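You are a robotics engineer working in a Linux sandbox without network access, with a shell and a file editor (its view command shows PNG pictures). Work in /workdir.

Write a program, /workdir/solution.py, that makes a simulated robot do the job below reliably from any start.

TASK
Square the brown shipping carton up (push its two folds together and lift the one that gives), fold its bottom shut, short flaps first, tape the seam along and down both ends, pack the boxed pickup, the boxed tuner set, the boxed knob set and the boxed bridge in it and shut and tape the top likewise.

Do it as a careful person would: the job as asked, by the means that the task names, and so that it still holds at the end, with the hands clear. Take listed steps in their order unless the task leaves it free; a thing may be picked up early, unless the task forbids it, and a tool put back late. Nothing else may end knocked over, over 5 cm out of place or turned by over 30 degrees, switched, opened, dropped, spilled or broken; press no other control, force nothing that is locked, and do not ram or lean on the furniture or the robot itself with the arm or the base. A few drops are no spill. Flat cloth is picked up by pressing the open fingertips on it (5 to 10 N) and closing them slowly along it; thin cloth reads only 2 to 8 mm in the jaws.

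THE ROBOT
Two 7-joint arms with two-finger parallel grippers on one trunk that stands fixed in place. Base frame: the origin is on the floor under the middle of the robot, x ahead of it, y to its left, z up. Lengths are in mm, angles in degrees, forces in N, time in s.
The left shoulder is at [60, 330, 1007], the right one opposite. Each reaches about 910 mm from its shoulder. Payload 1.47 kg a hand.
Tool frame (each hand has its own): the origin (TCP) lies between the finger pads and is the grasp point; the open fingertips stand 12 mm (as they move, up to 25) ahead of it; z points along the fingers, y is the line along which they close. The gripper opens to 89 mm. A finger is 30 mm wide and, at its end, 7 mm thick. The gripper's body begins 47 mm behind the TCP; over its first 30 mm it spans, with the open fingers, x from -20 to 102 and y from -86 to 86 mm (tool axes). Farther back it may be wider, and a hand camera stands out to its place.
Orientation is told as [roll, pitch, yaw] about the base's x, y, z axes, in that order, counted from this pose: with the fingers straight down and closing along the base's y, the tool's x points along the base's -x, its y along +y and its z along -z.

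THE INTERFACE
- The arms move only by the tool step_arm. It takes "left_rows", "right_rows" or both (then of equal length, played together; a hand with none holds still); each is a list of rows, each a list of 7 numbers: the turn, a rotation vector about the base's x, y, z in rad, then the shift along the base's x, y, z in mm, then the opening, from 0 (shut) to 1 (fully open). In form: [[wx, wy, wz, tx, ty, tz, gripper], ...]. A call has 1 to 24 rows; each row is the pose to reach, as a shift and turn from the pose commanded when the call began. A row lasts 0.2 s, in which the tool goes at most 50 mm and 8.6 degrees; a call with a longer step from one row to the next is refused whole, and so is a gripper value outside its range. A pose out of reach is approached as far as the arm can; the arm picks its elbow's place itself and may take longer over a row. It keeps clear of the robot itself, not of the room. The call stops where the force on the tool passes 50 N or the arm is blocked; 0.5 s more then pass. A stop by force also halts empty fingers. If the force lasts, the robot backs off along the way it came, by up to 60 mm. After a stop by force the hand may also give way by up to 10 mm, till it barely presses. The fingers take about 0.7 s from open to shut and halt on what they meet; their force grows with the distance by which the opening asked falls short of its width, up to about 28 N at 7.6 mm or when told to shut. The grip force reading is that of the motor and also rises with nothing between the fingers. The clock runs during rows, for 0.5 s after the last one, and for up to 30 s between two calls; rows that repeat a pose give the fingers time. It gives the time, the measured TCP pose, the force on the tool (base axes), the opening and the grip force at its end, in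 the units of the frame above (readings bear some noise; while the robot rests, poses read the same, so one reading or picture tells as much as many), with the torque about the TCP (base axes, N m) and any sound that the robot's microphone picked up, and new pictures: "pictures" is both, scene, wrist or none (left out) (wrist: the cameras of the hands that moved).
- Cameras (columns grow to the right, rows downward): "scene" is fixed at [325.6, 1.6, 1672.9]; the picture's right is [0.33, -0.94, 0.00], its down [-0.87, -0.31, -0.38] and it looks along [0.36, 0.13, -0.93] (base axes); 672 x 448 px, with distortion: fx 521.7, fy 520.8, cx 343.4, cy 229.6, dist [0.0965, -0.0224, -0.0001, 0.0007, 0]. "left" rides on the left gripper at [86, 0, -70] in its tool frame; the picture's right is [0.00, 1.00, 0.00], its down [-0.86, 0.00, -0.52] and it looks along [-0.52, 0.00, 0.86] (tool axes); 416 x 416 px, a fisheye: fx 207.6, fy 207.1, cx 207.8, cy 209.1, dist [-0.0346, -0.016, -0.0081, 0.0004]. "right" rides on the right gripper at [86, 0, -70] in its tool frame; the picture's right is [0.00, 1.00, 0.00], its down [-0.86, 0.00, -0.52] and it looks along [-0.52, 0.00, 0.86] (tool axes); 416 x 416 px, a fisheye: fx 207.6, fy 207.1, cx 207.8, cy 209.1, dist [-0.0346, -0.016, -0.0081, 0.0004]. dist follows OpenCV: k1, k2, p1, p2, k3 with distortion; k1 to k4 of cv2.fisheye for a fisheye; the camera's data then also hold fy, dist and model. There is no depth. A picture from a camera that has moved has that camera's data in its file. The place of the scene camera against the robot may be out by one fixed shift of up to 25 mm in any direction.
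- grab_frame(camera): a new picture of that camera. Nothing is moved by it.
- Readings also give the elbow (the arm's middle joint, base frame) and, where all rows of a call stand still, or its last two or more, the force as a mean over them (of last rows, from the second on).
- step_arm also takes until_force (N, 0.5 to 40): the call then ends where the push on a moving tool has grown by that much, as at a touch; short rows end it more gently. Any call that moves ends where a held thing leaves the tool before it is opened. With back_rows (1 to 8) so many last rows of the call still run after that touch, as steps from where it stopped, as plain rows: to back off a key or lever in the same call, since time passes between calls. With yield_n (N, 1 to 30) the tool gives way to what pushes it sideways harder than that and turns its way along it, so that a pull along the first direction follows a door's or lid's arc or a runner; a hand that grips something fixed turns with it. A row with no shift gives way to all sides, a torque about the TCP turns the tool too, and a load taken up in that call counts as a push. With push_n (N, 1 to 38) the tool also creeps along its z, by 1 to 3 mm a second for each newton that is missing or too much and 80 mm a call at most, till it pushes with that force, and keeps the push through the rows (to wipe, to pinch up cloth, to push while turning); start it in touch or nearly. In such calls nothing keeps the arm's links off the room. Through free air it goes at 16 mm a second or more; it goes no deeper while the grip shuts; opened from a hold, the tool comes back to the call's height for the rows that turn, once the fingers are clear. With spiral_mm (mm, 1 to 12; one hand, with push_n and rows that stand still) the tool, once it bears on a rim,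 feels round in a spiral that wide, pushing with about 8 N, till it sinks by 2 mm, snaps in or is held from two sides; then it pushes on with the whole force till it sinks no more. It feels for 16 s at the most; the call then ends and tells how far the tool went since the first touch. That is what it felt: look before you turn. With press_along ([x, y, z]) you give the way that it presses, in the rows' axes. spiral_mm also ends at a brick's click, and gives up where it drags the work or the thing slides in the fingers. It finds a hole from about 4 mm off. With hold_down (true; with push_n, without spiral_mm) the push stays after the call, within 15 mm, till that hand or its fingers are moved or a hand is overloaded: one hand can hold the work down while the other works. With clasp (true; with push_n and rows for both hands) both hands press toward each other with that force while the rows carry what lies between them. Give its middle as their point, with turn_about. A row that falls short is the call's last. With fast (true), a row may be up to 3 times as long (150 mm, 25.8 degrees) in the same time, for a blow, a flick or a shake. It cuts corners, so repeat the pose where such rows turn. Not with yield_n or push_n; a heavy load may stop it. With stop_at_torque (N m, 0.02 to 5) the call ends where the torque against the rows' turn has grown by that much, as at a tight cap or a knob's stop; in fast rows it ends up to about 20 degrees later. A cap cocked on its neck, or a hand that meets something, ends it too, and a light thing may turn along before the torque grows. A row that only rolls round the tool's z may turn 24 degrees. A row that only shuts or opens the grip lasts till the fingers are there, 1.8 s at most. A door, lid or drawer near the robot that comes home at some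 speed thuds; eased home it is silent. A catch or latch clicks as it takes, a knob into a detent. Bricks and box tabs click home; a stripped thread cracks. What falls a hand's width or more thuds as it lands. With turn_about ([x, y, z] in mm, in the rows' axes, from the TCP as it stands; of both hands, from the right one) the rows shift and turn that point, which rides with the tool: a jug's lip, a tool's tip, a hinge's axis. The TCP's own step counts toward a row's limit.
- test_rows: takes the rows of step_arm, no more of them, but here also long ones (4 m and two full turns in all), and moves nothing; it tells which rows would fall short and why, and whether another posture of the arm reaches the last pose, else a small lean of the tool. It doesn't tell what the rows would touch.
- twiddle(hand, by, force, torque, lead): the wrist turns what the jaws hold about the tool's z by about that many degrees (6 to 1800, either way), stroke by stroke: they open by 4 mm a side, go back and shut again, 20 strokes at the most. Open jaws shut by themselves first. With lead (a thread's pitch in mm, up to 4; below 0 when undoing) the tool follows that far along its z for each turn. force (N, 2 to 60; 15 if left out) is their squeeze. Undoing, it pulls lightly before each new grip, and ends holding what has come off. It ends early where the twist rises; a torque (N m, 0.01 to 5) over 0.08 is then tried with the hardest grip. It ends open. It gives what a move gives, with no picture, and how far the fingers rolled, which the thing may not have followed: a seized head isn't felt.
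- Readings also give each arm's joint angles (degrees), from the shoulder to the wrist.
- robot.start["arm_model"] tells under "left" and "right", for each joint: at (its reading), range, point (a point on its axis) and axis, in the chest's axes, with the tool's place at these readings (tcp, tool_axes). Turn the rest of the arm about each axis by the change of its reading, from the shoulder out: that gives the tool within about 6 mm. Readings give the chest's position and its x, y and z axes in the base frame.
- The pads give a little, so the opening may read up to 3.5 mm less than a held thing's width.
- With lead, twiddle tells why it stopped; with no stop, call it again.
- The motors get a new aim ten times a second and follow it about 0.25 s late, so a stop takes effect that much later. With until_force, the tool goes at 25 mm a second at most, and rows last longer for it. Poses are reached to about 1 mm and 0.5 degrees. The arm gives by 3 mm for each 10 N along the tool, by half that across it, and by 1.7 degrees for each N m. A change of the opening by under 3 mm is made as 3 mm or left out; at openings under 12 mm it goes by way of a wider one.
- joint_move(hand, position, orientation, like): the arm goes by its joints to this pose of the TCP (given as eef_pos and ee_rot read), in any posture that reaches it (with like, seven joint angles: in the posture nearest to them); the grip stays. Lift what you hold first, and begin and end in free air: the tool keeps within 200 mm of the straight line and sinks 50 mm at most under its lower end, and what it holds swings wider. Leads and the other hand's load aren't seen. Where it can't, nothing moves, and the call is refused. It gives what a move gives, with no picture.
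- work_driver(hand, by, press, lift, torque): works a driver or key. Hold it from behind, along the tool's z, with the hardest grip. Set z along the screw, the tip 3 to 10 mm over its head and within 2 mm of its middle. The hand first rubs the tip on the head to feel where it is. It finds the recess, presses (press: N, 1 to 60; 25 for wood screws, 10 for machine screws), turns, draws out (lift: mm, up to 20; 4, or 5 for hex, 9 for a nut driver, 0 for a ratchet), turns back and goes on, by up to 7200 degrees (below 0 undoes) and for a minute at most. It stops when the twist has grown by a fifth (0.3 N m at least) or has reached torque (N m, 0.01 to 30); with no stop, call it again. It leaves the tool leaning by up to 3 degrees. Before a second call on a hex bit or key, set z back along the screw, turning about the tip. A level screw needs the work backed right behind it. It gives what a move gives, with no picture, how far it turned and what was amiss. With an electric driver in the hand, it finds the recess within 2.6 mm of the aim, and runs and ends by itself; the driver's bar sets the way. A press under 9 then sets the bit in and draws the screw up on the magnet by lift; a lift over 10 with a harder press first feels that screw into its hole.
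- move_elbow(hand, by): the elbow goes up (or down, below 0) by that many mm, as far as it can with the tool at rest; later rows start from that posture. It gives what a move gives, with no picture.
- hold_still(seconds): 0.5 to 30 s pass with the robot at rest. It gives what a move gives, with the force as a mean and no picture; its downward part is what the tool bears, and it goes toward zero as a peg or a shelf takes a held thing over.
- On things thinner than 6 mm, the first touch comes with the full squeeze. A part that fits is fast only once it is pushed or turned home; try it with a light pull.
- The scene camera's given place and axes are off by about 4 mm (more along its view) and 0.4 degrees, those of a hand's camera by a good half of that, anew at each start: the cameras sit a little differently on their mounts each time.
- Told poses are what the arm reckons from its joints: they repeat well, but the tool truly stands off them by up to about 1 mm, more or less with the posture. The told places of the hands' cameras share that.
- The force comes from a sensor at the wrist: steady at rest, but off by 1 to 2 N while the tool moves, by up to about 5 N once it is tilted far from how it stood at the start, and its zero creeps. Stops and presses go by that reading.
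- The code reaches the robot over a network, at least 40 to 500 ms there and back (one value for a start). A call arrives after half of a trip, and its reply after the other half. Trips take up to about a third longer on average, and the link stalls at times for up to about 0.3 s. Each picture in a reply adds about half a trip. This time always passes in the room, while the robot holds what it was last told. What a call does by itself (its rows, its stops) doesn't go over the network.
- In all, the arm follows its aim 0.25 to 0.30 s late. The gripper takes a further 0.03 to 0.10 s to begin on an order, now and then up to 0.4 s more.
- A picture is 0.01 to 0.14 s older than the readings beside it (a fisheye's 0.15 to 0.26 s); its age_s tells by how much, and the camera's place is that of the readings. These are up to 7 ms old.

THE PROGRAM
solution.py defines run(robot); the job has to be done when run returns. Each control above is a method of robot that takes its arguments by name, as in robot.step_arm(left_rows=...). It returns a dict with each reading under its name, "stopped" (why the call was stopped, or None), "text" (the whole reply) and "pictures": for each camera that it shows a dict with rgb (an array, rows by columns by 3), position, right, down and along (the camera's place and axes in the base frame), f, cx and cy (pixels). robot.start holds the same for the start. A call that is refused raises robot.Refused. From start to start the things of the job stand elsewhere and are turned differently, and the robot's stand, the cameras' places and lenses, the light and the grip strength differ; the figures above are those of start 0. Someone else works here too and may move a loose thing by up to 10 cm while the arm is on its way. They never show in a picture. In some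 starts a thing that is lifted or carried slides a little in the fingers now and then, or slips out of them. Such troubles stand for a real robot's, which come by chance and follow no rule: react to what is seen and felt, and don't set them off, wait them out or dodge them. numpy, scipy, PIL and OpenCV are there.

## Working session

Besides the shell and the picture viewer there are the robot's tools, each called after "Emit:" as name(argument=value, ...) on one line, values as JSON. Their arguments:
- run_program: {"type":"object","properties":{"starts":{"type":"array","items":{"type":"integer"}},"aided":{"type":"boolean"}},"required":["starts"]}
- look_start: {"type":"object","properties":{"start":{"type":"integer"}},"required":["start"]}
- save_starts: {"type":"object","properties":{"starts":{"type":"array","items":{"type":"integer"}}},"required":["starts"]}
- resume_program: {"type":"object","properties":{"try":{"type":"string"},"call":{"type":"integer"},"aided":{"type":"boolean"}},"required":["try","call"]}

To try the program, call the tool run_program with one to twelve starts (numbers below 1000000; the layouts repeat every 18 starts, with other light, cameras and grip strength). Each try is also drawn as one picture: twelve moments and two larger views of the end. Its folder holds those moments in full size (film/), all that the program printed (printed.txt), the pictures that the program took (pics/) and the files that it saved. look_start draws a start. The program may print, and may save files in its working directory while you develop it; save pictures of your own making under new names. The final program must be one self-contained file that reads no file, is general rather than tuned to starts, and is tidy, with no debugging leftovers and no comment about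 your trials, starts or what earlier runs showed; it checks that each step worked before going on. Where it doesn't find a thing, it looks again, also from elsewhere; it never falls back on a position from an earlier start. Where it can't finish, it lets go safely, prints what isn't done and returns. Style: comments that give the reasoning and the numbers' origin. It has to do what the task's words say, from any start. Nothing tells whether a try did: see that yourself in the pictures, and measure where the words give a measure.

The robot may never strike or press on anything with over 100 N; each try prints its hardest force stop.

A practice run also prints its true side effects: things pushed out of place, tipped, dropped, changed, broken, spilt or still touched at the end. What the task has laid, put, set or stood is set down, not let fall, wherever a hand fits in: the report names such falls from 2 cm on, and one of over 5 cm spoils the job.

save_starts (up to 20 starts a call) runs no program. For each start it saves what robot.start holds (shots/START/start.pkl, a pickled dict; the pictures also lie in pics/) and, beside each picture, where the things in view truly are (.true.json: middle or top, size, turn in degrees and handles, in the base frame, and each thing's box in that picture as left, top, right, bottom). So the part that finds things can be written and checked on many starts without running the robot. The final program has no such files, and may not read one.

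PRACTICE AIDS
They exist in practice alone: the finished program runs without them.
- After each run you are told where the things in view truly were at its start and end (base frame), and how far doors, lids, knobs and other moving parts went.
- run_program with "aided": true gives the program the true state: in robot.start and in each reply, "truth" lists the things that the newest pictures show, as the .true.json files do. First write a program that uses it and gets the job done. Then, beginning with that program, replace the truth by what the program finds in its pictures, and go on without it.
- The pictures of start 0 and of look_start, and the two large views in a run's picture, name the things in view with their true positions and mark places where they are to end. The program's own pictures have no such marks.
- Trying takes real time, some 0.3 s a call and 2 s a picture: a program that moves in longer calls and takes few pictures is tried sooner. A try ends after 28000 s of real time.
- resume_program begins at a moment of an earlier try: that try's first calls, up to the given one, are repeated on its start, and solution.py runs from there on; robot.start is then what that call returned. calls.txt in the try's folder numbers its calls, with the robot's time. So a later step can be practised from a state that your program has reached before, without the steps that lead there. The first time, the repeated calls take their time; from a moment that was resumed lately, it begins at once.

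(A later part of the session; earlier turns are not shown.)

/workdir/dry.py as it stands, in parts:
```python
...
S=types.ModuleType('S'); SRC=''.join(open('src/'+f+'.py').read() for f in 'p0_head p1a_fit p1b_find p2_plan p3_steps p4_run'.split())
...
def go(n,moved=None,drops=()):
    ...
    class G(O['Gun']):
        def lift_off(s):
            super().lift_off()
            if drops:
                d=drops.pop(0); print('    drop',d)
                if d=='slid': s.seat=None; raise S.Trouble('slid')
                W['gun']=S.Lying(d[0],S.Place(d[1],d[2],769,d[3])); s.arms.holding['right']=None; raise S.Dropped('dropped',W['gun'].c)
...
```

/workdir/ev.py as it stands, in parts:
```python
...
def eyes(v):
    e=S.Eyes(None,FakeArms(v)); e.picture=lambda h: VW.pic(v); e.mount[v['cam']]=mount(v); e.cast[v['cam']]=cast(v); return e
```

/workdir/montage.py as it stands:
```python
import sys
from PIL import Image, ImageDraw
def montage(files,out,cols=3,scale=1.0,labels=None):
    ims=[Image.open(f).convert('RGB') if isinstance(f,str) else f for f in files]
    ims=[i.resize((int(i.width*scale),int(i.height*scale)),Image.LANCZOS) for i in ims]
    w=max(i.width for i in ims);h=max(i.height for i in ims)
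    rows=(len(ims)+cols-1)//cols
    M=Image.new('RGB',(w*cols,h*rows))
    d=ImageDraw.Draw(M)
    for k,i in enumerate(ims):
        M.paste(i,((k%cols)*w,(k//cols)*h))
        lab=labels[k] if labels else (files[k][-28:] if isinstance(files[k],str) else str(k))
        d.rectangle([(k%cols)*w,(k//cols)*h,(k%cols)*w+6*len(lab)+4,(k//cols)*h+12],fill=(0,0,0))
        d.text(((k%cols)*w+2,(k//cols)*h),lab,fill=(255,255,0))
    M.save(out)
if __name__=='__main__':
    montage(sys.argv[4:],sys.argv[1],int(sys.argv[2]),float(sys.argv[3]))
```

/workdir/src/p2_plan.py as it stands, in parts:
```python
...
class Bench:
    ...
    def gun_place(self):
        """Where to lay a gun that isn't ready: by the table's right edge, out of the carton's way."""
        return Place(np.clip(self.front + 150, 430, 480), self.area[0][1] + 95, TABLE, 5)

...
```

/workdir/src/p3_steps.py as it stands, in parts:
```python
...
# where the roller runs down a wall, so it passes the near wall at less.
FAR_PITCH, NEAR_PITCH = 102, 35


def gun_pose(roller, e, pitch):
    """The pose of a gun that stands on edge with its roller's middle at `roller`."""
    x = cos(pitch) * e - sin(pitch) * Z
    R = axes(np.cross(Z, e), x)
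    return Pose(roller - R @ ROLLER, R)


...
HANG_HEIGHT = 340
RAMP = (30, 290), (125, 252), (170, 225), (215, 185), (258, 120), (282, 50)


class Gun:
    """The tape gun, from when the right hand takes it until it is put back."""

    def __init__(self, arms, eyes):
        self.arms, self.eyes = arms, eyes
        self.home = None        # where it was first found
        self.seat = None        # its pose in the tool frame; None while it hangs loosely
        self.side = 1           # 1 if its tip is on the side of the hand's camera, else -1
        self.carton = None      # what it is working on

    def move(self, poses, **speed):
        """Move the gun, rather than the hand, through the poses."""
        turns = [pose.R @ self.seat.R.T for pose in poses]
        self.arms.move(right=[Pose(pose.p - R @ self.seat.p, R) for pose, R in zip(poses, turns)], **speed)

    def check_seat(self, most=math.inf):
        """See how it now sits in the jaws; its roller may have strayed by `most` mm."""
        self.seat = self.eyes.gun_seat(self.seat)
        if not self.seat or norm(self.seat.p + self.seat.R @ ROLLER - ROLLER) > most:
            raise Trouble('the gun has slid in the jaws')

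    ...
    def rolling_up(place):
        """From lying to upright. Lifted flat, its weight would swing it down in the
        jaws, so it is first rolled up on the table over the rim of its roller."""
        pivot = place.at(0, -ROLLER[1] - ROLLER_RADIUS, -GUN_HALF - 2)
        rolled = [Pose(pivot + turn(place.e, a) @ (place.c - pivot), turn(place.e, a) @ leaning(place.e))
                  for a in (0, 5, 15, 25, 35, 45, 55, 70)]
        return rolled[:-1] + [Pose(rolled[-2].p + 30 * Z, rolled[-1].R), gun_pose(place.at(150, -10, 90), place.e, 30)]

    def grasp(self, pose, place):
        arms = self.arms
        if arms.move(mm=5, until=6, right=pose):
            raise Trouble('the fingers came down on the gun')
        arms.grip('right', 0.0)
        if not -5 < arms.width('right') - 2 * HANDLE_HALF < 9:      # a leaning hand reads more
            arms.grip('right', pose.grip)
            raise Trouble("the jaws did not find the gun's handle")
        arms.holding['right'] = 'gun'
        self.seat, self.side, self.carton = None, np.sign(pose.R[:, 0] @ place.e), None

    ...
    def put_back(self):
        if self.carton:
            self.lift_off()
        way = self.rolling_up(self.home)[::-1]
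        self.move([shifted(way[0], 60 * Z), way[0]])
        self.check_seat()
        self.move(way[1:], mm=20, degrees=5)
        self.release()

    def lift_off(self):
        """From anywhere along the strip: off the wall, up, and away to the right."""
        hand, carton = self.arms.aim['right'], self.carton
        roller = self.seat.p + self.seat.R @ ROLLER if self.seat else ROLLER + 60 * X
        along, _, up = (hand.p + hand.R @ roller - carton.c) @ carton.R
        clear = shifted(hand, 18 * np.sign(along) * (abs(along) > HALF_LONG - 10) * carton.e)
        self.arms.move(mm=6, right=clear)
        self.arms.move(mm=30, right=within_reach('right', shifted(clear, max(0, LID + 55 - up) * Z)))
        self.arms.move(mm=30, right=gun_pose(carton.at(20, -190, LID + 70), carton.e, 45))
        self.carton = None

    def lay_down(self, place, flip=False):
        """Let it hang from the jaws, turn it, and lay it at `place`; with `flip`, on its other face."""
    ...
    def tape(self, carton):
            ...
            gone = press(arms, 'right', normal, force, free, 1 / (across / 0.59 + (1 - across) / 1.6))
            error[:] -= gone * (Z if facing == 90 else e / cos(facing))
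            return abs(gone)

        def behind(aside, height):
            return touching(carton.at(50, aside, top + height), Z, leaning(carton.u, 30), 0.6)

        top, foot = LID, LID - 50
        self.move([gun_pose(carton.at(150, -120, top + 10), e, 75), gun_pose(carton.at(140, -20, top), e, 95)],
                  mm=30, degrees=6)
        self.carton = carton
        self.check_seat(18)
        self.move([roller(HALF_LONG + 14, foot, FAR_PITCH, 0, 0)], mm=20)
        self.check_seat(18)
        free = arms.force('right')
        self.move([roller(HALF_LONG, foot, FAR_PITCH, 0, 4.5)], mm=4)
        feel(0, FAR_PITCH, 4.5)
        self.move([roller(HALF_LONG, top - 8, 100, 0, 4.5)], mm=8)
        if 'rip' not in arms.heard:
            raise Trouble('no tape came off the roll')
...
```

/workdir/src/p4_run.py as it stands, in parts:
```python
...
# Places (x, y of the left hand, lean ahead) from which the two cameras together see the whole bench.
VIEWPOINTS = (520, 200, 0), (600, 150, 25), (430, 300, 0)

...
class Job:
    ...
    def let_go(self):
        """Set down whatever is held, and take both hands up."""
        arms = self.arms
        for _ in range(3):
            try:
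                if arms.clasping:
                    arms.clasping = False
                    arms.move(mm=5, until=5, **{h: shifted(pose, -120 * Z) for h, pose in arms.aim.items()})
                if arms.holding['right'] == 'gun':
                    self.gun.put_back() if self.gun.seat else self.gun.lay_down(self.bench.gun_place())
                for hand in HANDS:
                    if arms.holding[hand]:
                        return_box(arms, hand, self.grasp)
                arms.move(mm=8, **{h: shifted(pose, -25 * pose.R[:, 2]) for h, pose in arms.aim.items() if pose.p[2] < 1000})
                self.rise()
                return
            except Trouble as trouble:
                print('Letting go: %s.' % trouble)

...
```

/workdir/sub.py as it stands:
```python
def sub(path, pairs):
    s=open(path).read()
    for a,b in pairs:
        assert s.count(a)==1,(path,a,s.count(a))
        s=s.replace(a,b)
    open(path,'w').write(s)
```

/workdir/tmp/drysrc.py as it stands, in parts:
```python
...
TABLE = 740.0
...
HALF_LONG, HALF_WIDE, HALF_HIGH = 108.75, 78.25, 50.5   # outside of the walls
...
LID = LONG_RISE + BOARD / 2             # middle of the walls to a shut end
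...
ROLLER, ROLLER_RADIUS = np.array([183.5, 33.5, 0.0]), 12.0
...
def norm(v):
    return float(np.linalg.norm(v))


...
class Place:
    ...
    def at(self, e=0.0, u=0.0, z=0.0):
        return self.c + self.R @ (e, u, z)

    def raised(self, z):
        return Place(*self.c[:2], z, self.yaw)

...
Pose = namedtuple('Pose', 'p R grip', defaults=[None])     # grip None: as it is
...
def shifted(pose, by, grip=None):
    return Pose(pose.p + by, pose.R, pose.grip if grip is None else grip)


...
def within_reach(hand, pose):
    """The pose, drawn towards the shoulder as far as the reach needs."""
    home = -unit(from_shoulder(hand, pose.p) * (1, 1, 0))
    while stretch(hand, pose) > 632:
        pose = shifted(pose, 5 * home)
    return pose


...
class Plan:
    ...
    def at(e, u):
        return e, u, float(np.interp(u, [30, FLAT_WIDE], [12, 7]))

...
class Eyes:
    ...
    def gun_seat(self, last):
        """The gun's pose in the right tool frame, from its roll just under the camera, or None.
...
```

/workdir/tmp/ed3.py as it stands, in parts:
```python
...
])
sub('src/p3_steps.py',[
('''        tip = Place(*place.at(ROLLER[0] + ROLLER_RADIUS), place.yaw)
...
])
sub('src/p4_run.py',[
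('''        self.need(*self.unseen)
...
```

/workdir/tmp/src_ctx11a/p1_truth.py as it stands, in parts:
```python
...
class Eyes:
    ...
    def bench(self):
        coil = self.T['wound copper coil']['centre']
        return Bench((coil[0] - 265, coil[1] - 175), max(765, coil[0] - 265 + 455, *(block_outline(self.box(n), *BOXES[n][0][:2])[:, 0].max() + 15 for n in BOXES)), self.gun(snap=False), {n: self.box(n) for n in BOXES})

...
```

Emit:
run_program(starts=[9,0,2,10,11,12], aided=true)

```text
start 9: the program crashed; ended at 102 s after 57 calls; force stops 0; side effects: order gun on the floor; picture: runs/047_start9/film.png
truly, at the start (base frame, mm): boxed pickup middle [624.0, 225.0, 758.0], turned -115.0 degrees; brown shipping carton inside top [450.0, 33.0, 818.0], turned -104.0 degrees; boxed tuner set middle [712.0, 43.0, 757.0], turned -86.0 degrees; boxed knob set middle [693.0, -93.0, 755.0], turned 67.0 degrees; boxed bridge middle [708.0, -205.0, 754.0], turned -69.0 degrees; brown shipping carton back wall middle [458.0, -123.0, 751.0], turned to 178.0 degrees (shut 90.0, open 0.0); brown shipping carton back bottom flap middle [371.0, -102.0, 751.0], turned to 0.0 degrees (shut 90.0, open 0.0); brown shipping carton back top flap middle [544.0, -144.0, 751.0], turned to 0.0 degrees (shut 90.0, open 0.0); brown shipping carton left bottom flap middle [417.0, 72.0, 748.0], turned to 0.0 degrees (shut 90.0, open 0.0); red tape gun middle [505.0, -347.0, 769.0], turned 0.0 degrees; brown shipping carton front bottom flap middle [407.0, 44.0, 742.0], turned to 0.0 degrees (shut 90.0, open 0.0); brown shipping carton left wall middle [500.0, 52.0, 748.0], turned to 2.0 degrees (shut 90.0, open 0.0); brown shipping carton front top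 flap middle [579.0, 2.0, 742.0], turned to 0.0 degrees (shut 90.0, open 0.0); brown shipping carton left top flap middle [583.0, 32.0, 748.0], turned to 0.0 degrees (shut 90.0, open 0.0); wound copper coil middle [605.0, 400.0, 746.0], turned -90.0 degrees; flat ceramic magnet middle [655.0, 400.0, 743.0], turned -90.0 degrees
truly, at the end (base frame, mm): brown shipping carton middle [499.0, 117.0, 866.0], turned 176.0 degrees; boxed pickup middle [624.0, 225.0, 758.0], turned -115.0 degrees; brown shipping carton inside top [493.0, 40.0, 911.0], turned 176.0 degrees; boxed tuner set middle [712.0, 43.0, 757.0], turned -86.0 degrees; boxed knob set middle [693.0, -93.0, 755.0], turned 67.0 degrees; boxed bridge middle [708.0, -205.0, 754.0], turned -69.0 degrees; brown shipping carton front bottom flap middle [499.0, 117.0, 955.0], turned to 0.0 degrees (shut 90.0, open 0.0); brown shipping carton left bottom flap middle [597.0, 33.0, 951.0], turned to 0.0 degrees (shut 90.0, open 0.0); brown shipping carton back bottom flap middle [483.0, -36.0, 955.0], turned to 0.0 degrees (shut 90.0, open 0.0); brown shipping carton left wall middle [597.0, 33.0, 866.0], turned to 87.9 degrees (shut 90.0, open 0.0); brown shipping carton back wall middle [483.0, -36.0, 866.0], turned to 92.1 degrees (shut 90.0, open 0.0); brown shipping carton right bottom flap middle [384.0, 48.0, 951.0], turned to 0.4 degrees (shut 90.0, open 0.0); brown shipping carton front top flap middle [499.0, 116.0, 778.0], turned to 1.5 degrees (shut 90.0, open 0.0); brown shipping carton left top flap middle [597.0, 33.0, 782.0], turned to 0.0 degrees (shut 90.0, open 0.0); brown shipping carton right wall middle [384.0, 47.0, 866.0], turned to 87.9 degrees (shut 90.0, open 0.0); brown shipping carton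 back top flap middle [483.0, -36.0, 778.0], turned to 0.0 degrees (shut 90.0, open 0.0)
truly, parts that move: brown shipping carton back wall turns from 90 (shut) to 0 (open) degrees: 178 at the start, 45 to 178 on the way, 92.1 at the end; brown shipping carton back bottom flap turns from 90 (shut) to 0 (open) degrees: 0 at the start, 0 to 0 on the way, 0 at the end; brown shipping carton back top flap turns from 90 (shut) to 0 (open) degrees: 0 at the start, 0 to 0 on the way, 0 at the end; brown shipping carton left bottom flap turns from 90 (shut) to 0 (open) degrees: 0 at the start, 0 to 0 on the way, 0 at the end; brown shipping carton front bottom flap turns from 90 (shut) to 0 (open) degrees: 0 at the start, 0 to 0 on the way, 0 at the end; brown shipping carton left wall turns from 90 (shut) to 0 (open) degrees: 2 at the start, 2 to 135 on the way, 87.9 at the end; brown shipping carton front top flap turns from 90 (shut) to 0 (open) degrees: 0 at the start, 0 to 1.5 on the way, 1.5 at the end; brown shipping carton left top flap turns from 90 (shut) to 0 (open) degrees: 0 at the start, 0 to 0 on the way, 0 at the end
Traceback (most recent call last):
  File "solution.py", line 2217, in run
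    job.let_go(); pics()
                  ~~~~^^
  File "solution.py", line 2199, in pics
    robot.grab_frame(camera='scene'); raise Trouble('gun lost')
                                      ^^^^^^^^^^^^^^^^^^^^^^^^^
<run_path>.Trouble: gun lost

start 0: the program crashed; ended at 165 s after 74 calls; force stops 0; side effects: order gun on the floor; picture: runs/047_start0/film.png
truly, at the start (base frame, mm): boxed pickup middle [758.0, 323.0, 758.0], turned 79.0 degrees; brown shipping carton inside top [570.0, 120.0, 818.0], turned -90.0 degrees; boxed tuner set middle [822.0, 186.0, 757.0], turned -99.0 degrees; boxed knob set middle [638.0, 279.0, 755.0], turned 81.0 degrees; boxed bridge middle [824.0, -74.0, 754.0], turned 12.0 degrees; brown shipping carton left bottom flap middle [530.0, 150.0, 748.0], turned to 0.0 degrees (shut 90.0, open 0.0); brown shipping carton left wall middle [615.0, 150.0, 748.0], turned to 2.0 degrees (shut 90.0, open 0.0); brown shipping carton front bottom flap middle [526.0, 120.0, 742.0], turned to 0.0 degrees (shut 90.0, open 0.0); brown shipping carton back bottom flap middle [526.0, -30.0, 751.0], turned to 0.0 degrees (shut 90.0, open 0.0); brown shipping carton left top flap middle [700.0, 150.0, 748.0], turned to 0.0 degrees (shut 90.0, open 0.0); brown shipping carton back wall middle [615.0, -30.0, 751.0], turned to 178.0 degrees (shut 90.0, open 0.0); wound copper coil middle [705.0, 500.0, 746.0], turned -90.0 degrees; brown shipping carton front top flap middle [704.0, 120.0, 742.0], turned to 0.0 degrees (shut 90.0, open 0.0); red tape gun middle [614.0, -232.0, 769.0], turned 0.0 degrees; flat ceramic magnet middle [755.0, 500.0, 743.0], turned -90.0 degrees
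truly, at the end (base frame, mm): brown shipping carton middle [557.0, 137.0, 866.0], turned 174.0 degrees; boxed pickup middle [758.0, 323.0, 758.0], turned 79.0 degrees; brown shipping carton inside top [550.0, 61.0, 911.0], turned 174.0 degrees; boxed tuner set middle [822.0, 186.0, 757.0], turned -99.0 degrees; boxed knob set middle [638.0, 279.0, 755.0], turned 81.0 degrees; boxed bridge middle [824.0, -74.0, 754.0], turned 12.0 degrees; brown shipping carton front bottom flap middle [557.0, 137.0, 955.0], turned to 0.0 degrees (shut 90.0, open 0.0); brown shipping carton left bottom flap middle [656.0, 49.0, 951.0], turned to 0.1 degrees (shut 90.0, open 0.0); brown shipping carton back bottom flap middle [543.0, -16.0, 955.0], turned to 0.0 degrees (shut 90.0, open 0.0); brown shipping carton right bottom flap middle [444.0, 71.0, 951.0], turned to 0.1 degrees (shut 90.0, open 0.0); brown shipping carton left wall middle [656.0, 49.0, 866.0], turned to 90.4 degrees (shut 90.0, open 0.0); brown shipping carton back wall middle [543.0, -16.0, 866.0], turned to 89.6 degrees (shut 90.0, open 0.0); brown shipping carton right wall middle [444.0, 71.0, 866.0], turned to 90.4 degrees (shut 90.0, open 0.0); brown shipping carton front top flap middle [557.0, 137.0, 778.0], turned to -0.1 degrees (shut 90.0, open 0.0); brown shipping carton left top flap middle [656.0, 49.0, 782.0], turned to 0.0 degrees (shut 90.0, open 0.0); brown shipping carton back top flap middle [543.0, -16.0, 778.0], turned to 0.2 degrees (shut 90.0, open 0.0)
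truly, parts that move: brown shipping carton left bottom flap turns from 90 (shut) to 0 (open) degrees: 0 at the start, 0 to 0.1 on the way, 0.1 at the end; brown shipping carton left wall turns from 90 (shut) to 0 (open) degrees: 2 at the start, 2 to 135 on the way, 90.4 at the end; brown shipping carton front bottom flap turns from 90 (shut) to 0 (open) degrees: 0 at the start, 0 to 0 on the way, 0 at the end; brown shipping carton back bottom flap turns from 90 (shut) to 0 (open) degrees: 0 at the start, 0 to 0 on the way, 0 at the end; brown shipping carton left top flap turns from 90 (shut) to 0 (open) degrees: 0 at the start, 0 to 0 on the way, 0 at the end; brown shipping carton back wall turns from 90 (shut) to 0 (open) degrees: 178 at the start, 45 to 178 on the way, 89.6 at the end; brown shipping carton front top flap turns from 90 (shut) to 0 (open) degrees: 0 at the start, -0.1 to 0.1 on the way, -0.1 at the end; brown shipping carton back top flap turns from 90 (shut) to 0 (open) degrees: 0 at the start, 0 to 0.2 on the way, 0.2 at the end
Traceback (most recent call last):
  File "solution.py", line 2217, in run
    job.let_go(); pics()
                  ~~~~^^
  File "solution.py", line 2199, in pics
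    robot.grab_frame(camera='scene'); raise Trouble('gun lost')
                                      ^^^^^^^^^^^^^^^^^^^^^^^^^
<run_path>.Trouble: gun lost

start 2: the program crashed; ended at 128 s after 70 calls; force stops 0; side effects: none; picture: runs/047_start2/film.png
truly, at the start (base frame, mm): brown shipping carton middle [476.0, -118.0, 742.0], turned -82.0 degrees; boxed pickup middle [536.0, 107.0, 758.0], turned -160.0 degrees; brown shipping carton inside top [432.0, -124.0, 818.0], turned -82.0 degrees; boxed tuner set middle [686.0, 133.0, 757.0], turned -130.0 degrees; boxed knob set middle [726.0, -194.0, 755.0], turned 38.0 degrees; boxed bridge middle [756.0, -336.0, 754.0], turned -128.0 degrees; brown shipping carton back bottom flap middle [409.0, -279.0, 751.0], turned to 0.0 degrees (shut 90.0, open 0.0); brown shipping carton back wall middle [497.0, -266.0, 751.0], turned to 178.0 degrees (shut 90.0, open 0.0); red tape gun middle [528.0, -424.0, 769.0], turned -8.0 degrees; wound copper coil middle [605.0, 300.0, 746.0], turned -90.0 degrees; flat ceramic magnet middle [655.0, 300.0, 743.0], turned -90.0 degrees; brown shipping carton back top flap middle [585.0, -254.0, 751.0], turned to 0.0 degrees (shut 90.0, open 0.0); brown shipping carton left top flap middle [556.0, -76.0, 748.0], turned to 0.0 degrees (shut 90.0, open 0.0); brown shipping carton front bottom flap middle [388.0, -130.0, 742.0], turned to 0.0 degrees (shut 90.0, open 0.0); brown shipping carton left wall middle [472.0, -88.0, 748.0], turned to 2.0 degrees (shut 90.0, open 0.0); brown shipping carton left bottom flap middle [388.0, -100.0, 748.0], turned to 0.0 degrees (shut 90.0, open 0.0)
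truly, at the end (base frame, mm): brown shipping carton middle [532.0, 7.0, 866.0], turned 180.0 degrees; boxed pickup middle [536.0, 107.0, 758.0], turned -160.0 degrees; brown shipping carton inside top [531.0, -70.0, 911.0], turned 180.0 degrees; boxed tuner set middle [686.0, 133.0, 757.0], turned -130.0 degrees; boxed knob set middle [726.0, -194.0, 755.0], turned 38.0 degrees; boxed bridge middle [756.0, -336.0, 754.0], turned -128.0 degrees; brown shipping carton back bottom flap middle [531.0, -147.0, 955.0], turned to 0.0 degrees (shut 90.0, open 0.0); brown shipping carton left bottom flap middle [638.0, -71.0, 951.0], turned to 0.0 degrees (shut 90.0, open 0.0); brown shipping carton front bottom flap middle [532.0, 7.0, 955.0], turned to 0.0 degrees (shut 90.0, open 0.0); brown shipping carton back wall middle [531.0, -147.0, 866.0], turned to 90.0 degrees (shut 90.0, open 0.0); brown shipping carton left wall middle [638.0, -71.0, 866.0], turned to 90.0 degrees (shut 90.0, open 0.0); brown shipping carton right bottom flap middle [425.0, -69.0, 951.0], turned to 0.0 degrees (shut 90.0, open 0.0); brown shipping carton right wall middle [425.0, -70.0, 866.0], turned to 90.0 degrees (shut 90.0, open 0.0); brown shipping carton back top flap middle [531.0, -147.0, 778.0], turned to 0.5 degrees (shut 90.0, open 0.0); brown shipping carton left top flap middle [638.0, -71.0, 782.0], turned to 0.0 degrees (shut 90.0, open 0.0); brown shipping carton front top flap middle [532.0, 7.0, 778.0], turned to -0.1 degrees (shut 90.0, open 0.0)
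truly, parts that move: brown shipping carton back bottom flap turns from 90 (shut) to 0 (open) degrees: 0 at the start, 0 to 0 on the way, 0 at the end; brown shipping carton back wall turns from 90 (shut) to 0 (open) degrees: 178 at the start, 45 to 178 on the way, 90 at the end; brown shipping carton back top flap turns from 90 (shut) to 0 (open) degrees: 0 at the start, 0 to 0.5 on the way, 0.5 at the end; brown shipping carton left top flap turns from 90 (shut) to 0 (open) degrees: 0 at the start, 0 to 0 on the way, 0 at the end; brown shipping carton front bottom flap turns from 90 (shut) to 0 (open) degrees: 0 at the start, 0 to 0 on the way, 0 at the end; brown shipping carton left wall turns from 90 (shut) to 0 (open) degrees: 2 at the start, 2 to 135 on the way, 90 at the end; brown shipping carton left bottom flap turns from 90 (shut) to 0 (open) degrees: 0 at the start, 0 to 0 on the way, 0 at the end; brown shipping carton front top flap turns from 90 (shut) to 0 (open) degrees: 0 at the start, -0.1 to 0 on the way, -0.1 at the end
Traceback (most recent call last):
  File "solution.py", line 2217, in run
    job.let_go(); pics()
                  ~~~~^^
  File "solution.py", line 2199, in pics
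    robot.grab_frame(camera='scene'); raise Trouble('gun lost')
                                      ^^^^^^^^^^^^^^^^^^^^^^^^^
<run_path>.Trouble: gun lost

start 10: the program crashed; ended at 119 s after 69 calls; force stops 0; side effects: order gun on the floor; picture: runs/047_start10/film.png
truly, at the start (base frame, mm): boxed pickup middle [724.0, 174.0, 758.0], turned 34.0 degrees; brown shipping carton inside top [442.0, -9.0, 818.0], turned -81.0 degrees; boxed tuner set middle [726.0, 24.0, 757.0], turned 28.0 degrees; boxed knob set middle [686.0, -97.0, 755.0], turned -83.0 degrees; boxed bridge middle [721.0, -213.0, 754.0], turned -50.0 degrees; brown shipping carton left wall middle [481.0, 27.0, 748.0], turned to 2.0 degrees (shut 90.0, open 0.0); brown shipping carton left bottom flap middle [397.0, 14.0, 748.0], turned to 0.0 degrees (shut 90.0, open 0.0); brown shipping carton left top flap middle [565.0, 40.0, 748.0], turned to 0.0 degrees (shut 90.0, open 0.0); brown shipping carton back bottom flap middle [421.0, -164.0, 751.0], turned to 0.0 degrees (shut 90.0, open 0.0); brown shipping carton front bottom flap middle [398.0, -16.0, 742.0], turned to 0.0 degrees (shut 90.0, open 0.0); brown shipping carton front top flap middle [573.0, 11.0, 742.0], turned to 0.0 degrees (shut 90.0, open 0.0); brown shipping carton back wall middle [509.0, -151.0, 751.0], turned to 178.0 degrees (shut 90.0, open 0.0); brown shipping carton back top flap middle [597.0, -137.0, 751.0], turned to 0.0 degrees (shut 90.0, open 0.0); red tape gun middle [565.0, -370.0, 769.0], turned 6.0 degrees; wound copper coil middle [605.0, 350.0, 746.0], turned -90.0 degrees; flat ceramic magnet middle [655.0, 350.0, 743.0], turned -90.0 degrees
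truly, at the end (base frame, mm): brown shipping carton middle [499.0, 126.0, 866.0], turned 175.0 degrees; boxed pickup middle [724.0, 174.0, 758.0], turned 34.0 degrees; brown shipping carton inside top [492.0, 50.0, 911.0], turned 175.0 degrees; boxed tuner set middle [726.0, 24.0, 757.0], turned 28.0 degrees; boxed knob set middle [686.0, -97.0, 755.0], turned -83.0 degrees; boxed bridge middle [721.0, -213.0, 754.0], turned -50.0 degrees; brown shipping carton front bottom flap middle [499.0, 126.0, 955.0], turned to 0.0 degrees (shut 90.0, open 0.0); brown shipping carton left bottom flap middle [597.0, 40.0, 951.0], turned to 0.0 degrees (shut 90.0, open 0.0); brown shipping carton back bottom flap middle [483.0, -27.0, 955.0], turned to 0.0 degrees (shut 90.0, open 0.0); brown shipping carton left wall middle [597.0, 40.0, 866.0], turned to 89.3 degrees (shut 90.0, open 0.0); brown shipping carton back wall middle [483.0, -27.0, 866.0], turned to 90.7 degrees (shut 90.0, open 0.0); brown shipping carton right bottom flap middle [384.0, 60.0, 951.0], turned to 0.1 degrees (shut 90.0, open 0.0); brown shipping carton left top flap middle [597.0, 40.0, 782.0], turned to 0.0 degrees (shut 90.0, open 0.0); brown shipping carton front top flap middle [499.0, 126.0, 778.0], turned to 0.0 degrees (shut 90.0, open 0.0); brown shipping carton right wall middle [384.0, 60.0, 866.0], turned to 89.3 degrees (shut 90.0, open 0.0); brown shipping carton back top flap middle [483.0, -27.0, 778.0], turned to 0.0 degrees (shut 90.0, open 0.0)
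truly, parts that move: brown shipping carton left wall turns from 90 (shut) to 0 (open) degrees: 2 at the start, 2 to 135 on the way, 89.3 at the end; brown shipping carton left bottom flap turns from 90 (shut) to 0 (open) degrees: 0 at the start, 0 to 0 on the way, 0 at the end; brown shipping carton left top flap turns from 90 (shut) to 0 (open) degrees: 0 at the start, 0 to 0 on the way, 0 at the end; brown shipping carton back bottom flap turns from 90 (shut) to 0 (open) degrees: 0 at the start, 0 to 0 on the way, 0 at the end; brown shipping carton front bottom flap turns from 90 (shut) to 0 (open) degrees: 0 at the start, 0 to 0 on the way, 0 at the end; brown shipping carton front top flap turns from 90 (shut) to 0 (open) degrees: 0 at the start, 0 to 0 on the way, 0 at the end; brown shipping carton back wall turns from 90 (shut) to 0 (open) degrees: 178 at the start, 45 to 178 on the way, 90.7 at the end; brown shipping carton back top flap turns from 90 (shut) to 0 (open) degrees: 0 at the start, 0 to 0 on the way, 0 at the end
Traceback (most recent call last):
  File "solution.py", line 2217, in run
    job.let_go(); pics()
                  ~~~~^^
  File "solution.py", line 2199, in pics
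    robot.grab_frame(camera='scene'); raise Trouble('gun lost')
                                      ^^^^^^^^^^^^^^^^^^^^^^^^^
<run_path>.Trouble: gun lost

start 11: the program crashed; ended at 128 s after 74 calls; force stops 0; side effects: none; picture: runs/047_start11/film.png
truly, at the start (base frame, mm): boxed pickup middle [640.0, 157.0, 758.0], turned 39.0 degrees; brown shipping carton inside top [508.0, -37.0, 818.0], turned -83.0 degrees; boxed tuner set middle [772.0, 50.0, 757.0], turned 0.0 degrees; boxed knob set middle [758.0, -42.0, 755.0], turned 152.0 degrees; boxed bridge middle [770.0, -293.0, 754.0], turned 107.0 degrees; brown shipping carton back bottom flap middle [484.0, -191.0, 751.0], turned to 0.0 degrees (shut 90.0, open 0.0); brown shipping carton back wall middle [572.0, -180.0, 751.0], turned to 178.0 degrees (shut 90.0, open 0.0); brown shipping carton left bottom flap middle [464.0, -12.0, 748.0], turned to 0.0 degrees (shut 90.0, open 0.0); red tape gun middle [556.0, -345.0, 769.0], turned -8.0 degrees; brown shipping carton front bottom flap middle [464.0, -43.0, 742.0], turned to 0.0 degrees (shut 90.0, open 0.0); brown shipping carton left wall middle [548.0, -1.0, 748.0], turned to 2.0 degrees (shut 90.0, open 0.0); brown shipping carton left top flap middle [632.0, 10.0, 748.0], turned to 0.0 degrees (shut 90.0, open 0.0); brown shipping carton back top flap middle [660.0, -168.0, 751.0], turned to 0.0 degrees (shut 90.0, open 0.0); wound copper coil middle [655.0, 350.0, 746.0], turned -90.0 degrees; brown shipping carton front top flap middle [640.0, -20.0, 742.0], turned to 0.0 degrees (shut 90.0, open 0.0); flat ceramic magnet middle [705.0, 350.0, 743.0], turned -90.0 degrees
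truly, at the end (base frame, mm): brown shipping carton middle [516.0, 55.0, 866.0], turned 168.0 degrees; boxed pickup middle [640.0, 157.0, 758.0], turned 39.0 degrees; brown shipping carton inside top [500.0, -20.0, 911.0], turned 168.0 degrees; boxed tuner set middle [772.0, 50.0, 757.0], turned 0.0 degrees; boxed knob set middle [758.0, -42.0, 755.0], turned 152.0 degrees; boxed bridge middle [770.0, -293.0, 754.0], turned 107.0 degrees; brown shipping carton left bottom flap middle [604.0, -42.0, 951.0], turned to 0.3 degrees (shut 90.0, open 0.0); brown shipping carton front bottom flap middle [516.0, 55.0, 955.0], turned to 0.0 degrees (shut 90.0, open 0.0); brown shipping carton back bottom flap middle [484.0, -95.0, 955.0], turned to 0.3 degrees (shut 90.0, open 0.0); brown shipping carton left wall middle [604.0, -42.0, 866.0], turned to 89.7 degrees (shut 90.0, open 0.0); brown shipping carton back wall middle [484.0, -96.0, 866.0], turned to 90.3 degrees (shut 90.0, open 0.0); brown shipping carton right bottom flap middle [395.0, 1.0, 951.0], turned to 0.0 degrees (shut 90.0, open 0.0); brown shipping carton left top flap middle [604.0, -42.0, 782.0], turned to 0.0 degrees (shut 90.0, open 0.0); brown shipping carton front top flap middle [516.0, 55.0, 778.0], turned to 0.4 degrees (shut 90.0, open 0.0); brown shipping carton back top flap middle [484.0, -96.0, 778.0], turned to -0.0 degrees (shut 90.0, open 0.0); brown shipping carton right wall middle [395.0, 1.0, 866.0], turned to 89.7 degrees (shut 90.0, open 0.0)
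truly, parts that move: brown shipping carton back bottom flap turns from 90 (shut) to 0 (open) degrees: 0 at the start, 0 to 0.3 on the way, 0.3 at the end; brown shipping carton back wall turns from 90 (shut) to 0 (open) degrees: 178 at the start, 45 to 178 on the way, 90.3 at the end; brown shipping carton left bottom flap turns from 90 (shut) to 0 (open) degrees: 0 at the start, 0 to 0.4 on the way, 0.3 at the end; brown shipping carton front bottom flap turns from 90 (shut) to 0 (open) degrees: 0 at the start, 0 to 0 on the way, 0 at the end; brown shipping carton left wall turns from 90 (shut) to 0 (open) degrees: 2 at the start, 2 to 135 on the way, 89.7 at the end; brown shipping carton left top flap turns from 90 (shut) to 0 (open) degrees: 0 at the start, 0 to 0 on the way, 0 at the end; brown shipping carton back top flap turns from 90 (shut) to 0 (open) degrees: 0 at the start, 0 to 0 on the way, -0 at the end; brown shipping carton front top flap turns from 90 (shut) to 0 (open) degrees: 0 at the start, 0 to 0.5 on the way, 0.4 at the end
Traceback (most recent call last):
  File "solution.py", line 2217, in run
    job.let_go(); pics()
                  ~~~~^^
  File "solution.py", line 2199, in pics
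    robot.grab_frame(camera='scene'); raise Trouble('gun lost')
                                      ^^^^^^^^^^^^^^^^^^^^^^^^^
<run_path>.Trouble: gun lost

start 12: the program crashed; ended at 144 s after 72 calls; force stops 0; side effects: order gun on the floor; picture: runs/047_start12/film.png
truly, at the start (base frame, mm): brown shipping carton middle [514.0, 2.0, 742.0], turned -91.0 degrees; boxed pickup middle [461.0, 179.0, 758.0], turned -64.0 degrees; brown shipping carton inside top [469.0, 3.0, 818.0], turned -91.0 degrees; boxed tuner set middle [742.0, 54.0, 757.0], turned -7.0 degrees; boxed knob set middle [764.0, 165.0, 755.0], turned -137.0 degrees; boxed bridge middle [778.0, -106.0, 754.0], turned 68.0 degrees; brown shipping carton back bottom flap middle [422.0, -146.0, 751.0], turned to 0.0 degrees (shut 90.0, open 0.0); brown shipping carton back wall middle [511.0, -148.0, 751.0], turned to 178.0 degrees (shut 90.0, open 0.0); brown shipping carton front bottom flap middle [425.0, 4.0, 742.0], turned to 0.0 degrees (shut 90.0, open 0.0); brown shipping carton back top flap middle [600.0, -149.0, 751.0], turned to 0.0 degrees (shut 90.0, open 0.0); wound copper coil middle [605.0, 350.0, 746.0], turned -90.0 degrees; brown shipping carton left bottom flap middle [429.0, 34.0, 748.0], turned to 0.0 degrees (shut 90.0, open 0.0); brown shipping carton left wall middle [514.0, 32.0, 748.0], turned to 2.0 degrees (shut 90.0, open 0.0); flat ceramic magnet middle [655.0, 350.0, 743.0], turned -90.0 degrees; brown shipping carton front top flap middle [602.0, 1.0, 742.0], turned to 0.0 degrees (shut 90.0, open 0.0); brown shipping carton left top flap middle [599.0, 31.0, 748.0], turned to 0.0 degrees (shut 90.0, open 0.0)
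truly, at the end (base frame, mm): brown shipping carton middle [507.0, 55.0, 866.0], turned 169.0 degrees; boxed pickup middle [461.0, 179.0, 758.0], turned -64.0 degrees; brown shipping carton inside top [492.0, -20.0, 911.0], turned 169.0 degrees; boxed tuner set middle [742.0, 54.0, 757.0], turned -7.0 degrees; boxed knob set middle [764.0, 165.0, 755.0], turned -137.0 degrees; boxed bridge middle [778.0, -106.0, 754.0], turned 68.0 degrees; brown shipping carton left bottom flap middle [596.0, -41.0, 951.0], turned to 0.0 degrees (shut 90.0, open 0.0); brown shipping carton front bottom flap middle [507.0, 55.0, 955.0], turned to 0.0 degrees (shut 90.0, open 0.0); brown shipping carton back bottom flap middle [475.0, -95.0, 955.0], turned to 0.0 degrees (shut 90.0, open 0.0); brown shipping carton left wall middle [596.0, -41.0, 866.0], turned to 89.0 degrees (shut 90.0, open 0.0); brown shipping carton back wall middle [475.0, -95.0, 866.0], turned to 91.0 degrees (shut 90.0, open 0.0); brown shipping carton right bottom flap middle [386.0, 1.0, 951.0], turned to 0.0 degrees (shut 90.0, open 0.0); brown shipping carton left top flap middle [596.0, -41.0, 782.0], turned to 0.0 degrees (shut 90.0, open 0.0); brown shipping carton front top flap middle [507.0, 55.0, 778.0], turned to 0.8 degrees (shut 90.0, open 0.0); brown shipping carton back top flap middle [475.0, -95.0, 778.0], turned to -0.0 degrees (shut 90.0, open 0.0); brown shipping carton right wall middle [386.0, 1.0, 866.0], turned to 89.0 degrees (shut 90.0, open 0.0)
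truly, parts that move: brown shipping carton back bottom flap turns from 90 (shut) to 0 (open) degrees: 0 at the start, 0 to 0 on the way, 0 at the end; brown shipping carton back wall turns from 90 (shut) to 0 (open) degrees: 178 at the start, 45 to 178 on the way, 91 at the end; brown shipping carton front bottom flap turns from 90 (shut) to 0 (open) degrees: 0 at the start, 0 to 0 on the way, 0 at the end; brown shipping carton back top flap turns from 90 (shut) to 0 (open) degrees: 0 at the start, 0 to 0 on the way, -0 at the end; brown shipping carton left bottom flap turns from 90 (shut) to 0 (open) degrees: 0 at the start, 0 to 0 on the way, 0 at the end; brown shipping carton left wall turns from 90 (shut) to 0 (open) degrees: 2 at the start, 2 to 135 on the way, 89 at the end; brown shipping carton front top flap turns from 90 (shut) to 0 (open) degrees: 0 at the start, 0 to 0.9 on the way, 0.8 at the end; brown shipping carton left top flap turns from 90 (shut) to 0 (open) degrees: 0 at the start, 0 to 0 on the way, 0 at the end
Traceback (most recent call last):
  File "solution.py", line 2217, in run
    job.let_go(); pics()
                  ~~~~^^
  File "solution.py", line 2199, in pics
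    robot.grab_frame(camera='scene'); raise Trouble('gun lost')
                                      ^^^^^^^^^^^^^^^^^^^^^^^^^
<run_path>.Trouble: gun lost
```

```bash
cd /workdir && for s in 9 0 2 10 11 12; do echo "-- $s"; grep -A12 "cycle 0" runs/047_start$s/dev.txt | grep -v "look.see" | cut -c1-150; tail -1 runs/047_start$s/calls.txt; done; cat > tmp/t42.py <<'E'
import glob
from PIL import Image
from montage import montage
ims=[Image.open(sorted(glob.glob(f'runs/047_start{s}/pics/*scene.png'))[-1]).resize((560,373)) for s in (9,0,2,10,11,12)]
W=Image.new('RGB',(1680,746))
for i,m in enumerate(ims): W.paste(m,(560*(i%3),373*(i//3)))
W.save('tmp/a.png')
E
./py tmp/t42.py
```

```text
-- 9
== cycle 0
73 fetch_gun.approach.spot gun  (462, -364) turned 0 [0.77, 0.77] err -0.8 +0.2 +0.1 t0.4
   TRUE gun (463, -365) turned 1 face 1 tilt 0 z 769.0 769.0
75 fetch_gun.approach.spot gun  (462, -365) turned 0 [0.77, 0.77] err -0.8 -0.5 +0.3 t0.4
   TRUE gun (463, -365) turned 1 face 1 tilt 0 z 769.0 769.0
drop at row 7 of 9 [ 452. -323. 1063.]
57 102.3 s grab_frame
-- 0
== cycle 0
126 fetch_gun.approach.spot gun  (573, -248) turned 0 [0.78, 0.78] err +0.7 +0.7 +0.0 t0.3
   TRUE gun (572, -249) turned -0 face 1 tilt 0 z 769.0 769.0
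128 fetch_gun.approach.spot gun  (573, -249) turned 0 [0.78, 0.78] err +0.7 -0.0 +0.2 t0.3
   TRUE gun (572, -249) turned -0 face 1 tilt 0 z 769.0 769.0
drop at row 5 of 8 [ 529. -208. 1078.]
74 164.7 s grab_frame
-- 2
== cycle 0
100 fetch_gun.approach.spot gun  (485, -435) turned -8 [0.74, 0.74] err +1.0 +0.2 +0.2 t0.4
   TRUE gun (485, -436) turned -7 face 1 tilt 0 z 769.0 769.0
101 fetch_gun.approach.spot gun  (484, -436) turned -8 [0.74, 0.74] err +0.2 -0.5 +0.3 t0.4
   TRUE gun (485, -436) turned -7 face 1 tilt 0 z 769.0 769.0
drop at row 2 of 8 [ 456. -307. 1117.]
70 127.9 s grab_frame
-- 10
== cycle 0
89 fetch_gun.approach.spot gun  (525, -392) turned 6 [0.76, 0.76] err +0.2 -0.6 +0.1 t0.4
   TRUE gun (526, -392) turned 7 face 1 tilt 0 z 769.0 769.0
91 fetch_gun.approach.spot gun  (525, -393) turned 6 [0.76, 0.76] err -0.5 -1.4 +0.1 t0.4
   TRUE gun (526, -392) turned 7 face 1 tilt 0 z 769.0 769.0
drop at row 9 of 11 [ 507. -352. 1058.]
69 118.7 s grab_frame
-- 11
== cycle 0
96 fetch_gun.approach.spot gun  (512, -358) turned -8 [0.78, 0.78] err +0.3 -2.0 +0.5 t0.4
   TRUE gun (513, -357) turned -7 face 1 tilt 0 z 769.0 769.0
98 fetch_gun.approach.spot gun  (512, -358) turned -7 [0.78, 0.78] err -0.2 -2.1 +0.6 t0.4
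   TRUE gun (513, -357) turned -7 face 1 tilt 0 z 769.0 769.0
drop at row 6 of 9 [ 471. -309. 1074.]
74 127.6 s grab_frame
-- 12
== cycle 0
110 fetch_gun.approach.spot gun  (560, -396) turned 2 [0.78, 0.78] err +2.6 +0.9 +0.5 t0.3
   TRUE gun (558, -397) turned 1 face 1 tilt 0 z 769.0 769.0
112 fetch_gun.approach.spot gun  (559, -396) turned 2 [0.79, 0.79] err +1.8 +1.0 +0.9 t0.3
   TRUE gun (558, -397) turned 1 face 1 tilt 0 z 769.0 769.0
drop at row 3 of 11 [ 422. -249. 1114.]
72 144.0 s grab_frame
```

View /workdir/tmp/a.png

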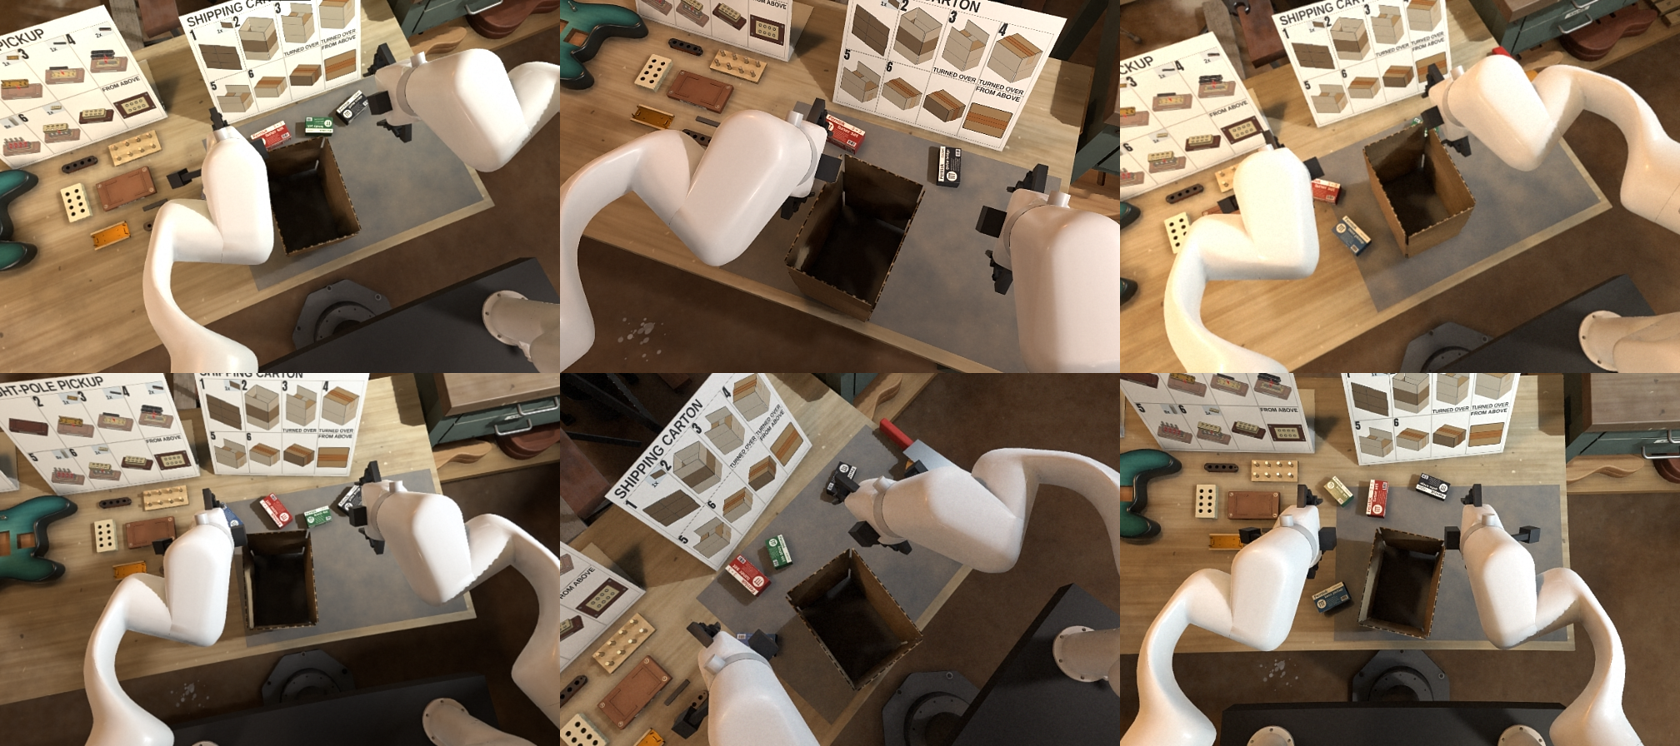

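```bash
cd /workdir && cat > tmp/ed4.py <<'E'
from sub import sub
sub('src/p3_steps.py',[
('''FAR_PITCH, NEAR_PITCH = 102, 35
''','''FAR_PITCH, NEAR_PITCH = 102, 35
# The gun is heavy, rolls when it falls and lives by the table's edge, so
# it is carried low: with its roller 12 mm over the highest box.
LOW = TABLE + 36 + 12 + ROLLER_RADIUS
'''),
('''class Gun:
''','''LOOSE = Pose(90 * X, np.eye(3))     # about its seat in the jaws then


class Gun:
'''),
('''RAMP = (30, 290), (125, 252), (170, 225), (215, 185), (258, 120), (282, 50)


LOOSE''','''RAMP = (30, 290), (125, 252), (170, 225), (215, 185), (258, 120), (282, 50)
LOOSE'''),
('''        self.seat = None        # its pose in the tool frame; None while it hangs loosely
''','''        self.seat = LOOSE       # its pose in the tool frame
'''),
('''        self.seat = self.eyes.gun_seat(self.seat)
        if not self.seat or norm(''','''        self.seat = self.eyes.gun_seat(self.seat) or LOOSE
        if norm('''),
("def check_seat(self, most=math.inf):","def check_seat(self, most=80):"),
("gun_pose(place.at(150, -10, 90), place.e, 30)]","gun_pose(place.raised(LOW).at(130, -10), place.e, 40)]"),
("self.seat, self.side, self.carton = None, np.sign","self.seat, self.side, self.carton = LOOSE, np.sign"),
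('''        self.move([shifted(way[0], 60 * Z), way[0]])
''','''        self.move(way[:1], mm=30, degrees=6)
'''),
('''        """From anywhere along the strip: off the wall, up, and away to the right."""
        hand, carton = self.arms.aim['right'], self.carton
        roller = self.seat.p + self.seat.R @ ROLLER if self.seat else ROLLER + 60 * X
        along, _, up = (hand.p + hand.R @ roller - carton.c) @ carton.R
        clear = shifted(hand, 18 * np.sign(along) * (abs(along) > HALF_LONG - 10) * carton.e)
        self.arms.move(mm=6, right=clear)
        self.arms.move(mm=30, right=within_reach('right', shifted(clear, max(0, LID + 55 - up) * Z)))
        self.arms.move(mm=30, right=gun_pose(carton.at(20, -190, LID + 70), carton.e, 45))
        self.carton = None
''','''        """From anywhere along the strip: off the carton, and down at its right."""
        hand, carton = self.arms.aim['right'], self.carton
        gun = Pose(hand.p + hand.R @ self.seat.p, hand.R @ self.seat.R)
        along, _, up = (gun.p + gun.R @ ROLLER - carton.c) @ carton.R
        gun = shifted(gun, 18 * np.sign(along) * (abs(along) > HALF_LONG - 10) * carton.e)
        self.move([gun], mm=6)
        if along > HALF_LONG - 10:
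            way = [shifted(gun, max(0, LOW - carton.c[2] - up) * Z), gun_pose(carton.raised(LOW).at(150, -150), carton.e, 75)]
        else:
            way = [shifted(gun, max(0, LID + 32 - up) * Z), gun_pose(carton.at(0, -130, LID + 32), carton.e, 45),
                   gun_pose(carton.raised(LOW).at(40, -155), carton.e, 45)]
        self.move(way, mm=30, degrees=6)
        self.carton = None
'''),
('''        self.move([gun_pose(carton.at(150, -120, top + 10), e, 75), gun_pose(carton.at(140, -20, top), e, 95)],
                  mm=30, degrees=6)
        self.carton = carton
''','''        self.move([gun_pose(carton.raised(LOW).at(150, -150), e, 75), gun_pose(carton.raised(LOW).at(140, -20), e, 95)],
                  mm=30, degrees=6)
        self.carton = carton
'''),
])
sub('src/p4_run.py',[
("self.gun.put_back() if self.gun.seat else self.gun.lay_down(self.bench.gun_place())","self.gun.lay_down(self.bench.gun_place()) if self.gun.seat is LOOSE else self.gun.put_back()"),
("VIEWPOINTS = (520, 200, 0), (600, 150, 25), (430, 300, 0)","VIEWPOINTS = (520, 200, 0), (600, 150, 25), (560, 420, 25), (430, 300, 0)"),
])
sub('dry.py',[("s.seat=None;","s.seat=S.LOOSE;")])
E
./py tmp/ed4.py && cat dry2.sh && ./dry2.sh 2>&1 | grep -v "pull\|flat\|shift" | cut -c1-160
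```

```text
#!/bin/bash
cd /workdir; (./py dry.py 0 2 3 4 6 1 5 8 12 > tmp/d1.txt 2>&1 &  ./py dry.py 7 9 10 11 13 16 14 15 17 > tmp/d2.txt 2>&1; wait); cat tmp/d1.txt tmp/d2.txt | cut -c1-170
#### start 0
    site (550, 60) turned -6 time 495 calls 243
#### start 2
    site (530, -80) turned 0 time 478 calls 233
#### start 3
    site (410, 110) turned 0 time 482 calls 233
#### start 4
    site (500, 40) turned -6 time 486 calls 235
#### start 6
    site (480, -20) turned -12 time 487 calls 236
    ! tape:1586 r 5 j4 0 1 [18, -47, 40, 176, 151, 65, -10]
    ! tape:1590 r 6 j4 0 3 [17, -46, 38, 175, 149, 66, -8]
    ! tape:1580 r 4 j4 0 1 [21, -37, 36, 177, 153, 68, -21]
    ! tape:1584 r 4 j4 0 1 [21, -35, 37, 177, 154, 69, -23]
    ! lift_off:1484 r 5 j4 0 9 [12, -47, 18, 176, 124, 71, 5]
#### start 1
    site (500, 40) turned -6 time 484 calls 234
#### start 5
    site (550, -50) turned -6 time 486 calls 239
#### start 8
    site (500, 40) turned -6 time 476 calls 234
    ! square:1878 r gun 6
    ! square_up:1210 r gun 6
#### start 12
    site (490, -20) turned -12 time 463 calls 231
    ! tape:1586 r 4 j4 0 2 [-3, -39, 62, 177, 159, 81, -15]
    ! tape:1590 r 5 j4 0 3 [2, -53, 54, 176, 152, 75, 2]
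    ! tape:1580 r 4 j4 0 1 [3, -47, 57, 177, 157, 76, -7]
    ! tape:1584 r 4 j4 0 1 [1, -44, 59, 177, 157, 78, -10]
    ! lift_off:1484 r 5 j4 0 8 [-10, -52, 38, 176, 129, 86, 12]
#### start 7
    site (500, 40) turned -6 time 485 calls 239
    ! take:1461 r stretch 640
    ! put_back:1469 r stretch 640
#### start 9
    site (490, 40) turned -6 time 454 calls 220
    ! grasp_box:1631 l stretch 637
#### start 10
    site (490, 60) turned -6 time 468 calls 232
#### start 11
    site (500, -20) turned -12 time 475 calls 239
    ! tape:1580 r 6 j4 0 1 [8, -36, 46, 175, 151, 74, -18]
#### start 13
    site (450, 70) turned -6 time 468 calls 226
#### start 16
    site (550, -50) turned -6 time 488 calls 240
#### start 14
    site (450, 100) turned -6 time 496 calls 237
    ! grasp_box:1631 l stretch 637
15 incomplete
#### start 17
    site (550, 30) turned -6 time 498 calls 247
    ! square:1878 r gun 6
    ! square_up:1210 r gun 6
```

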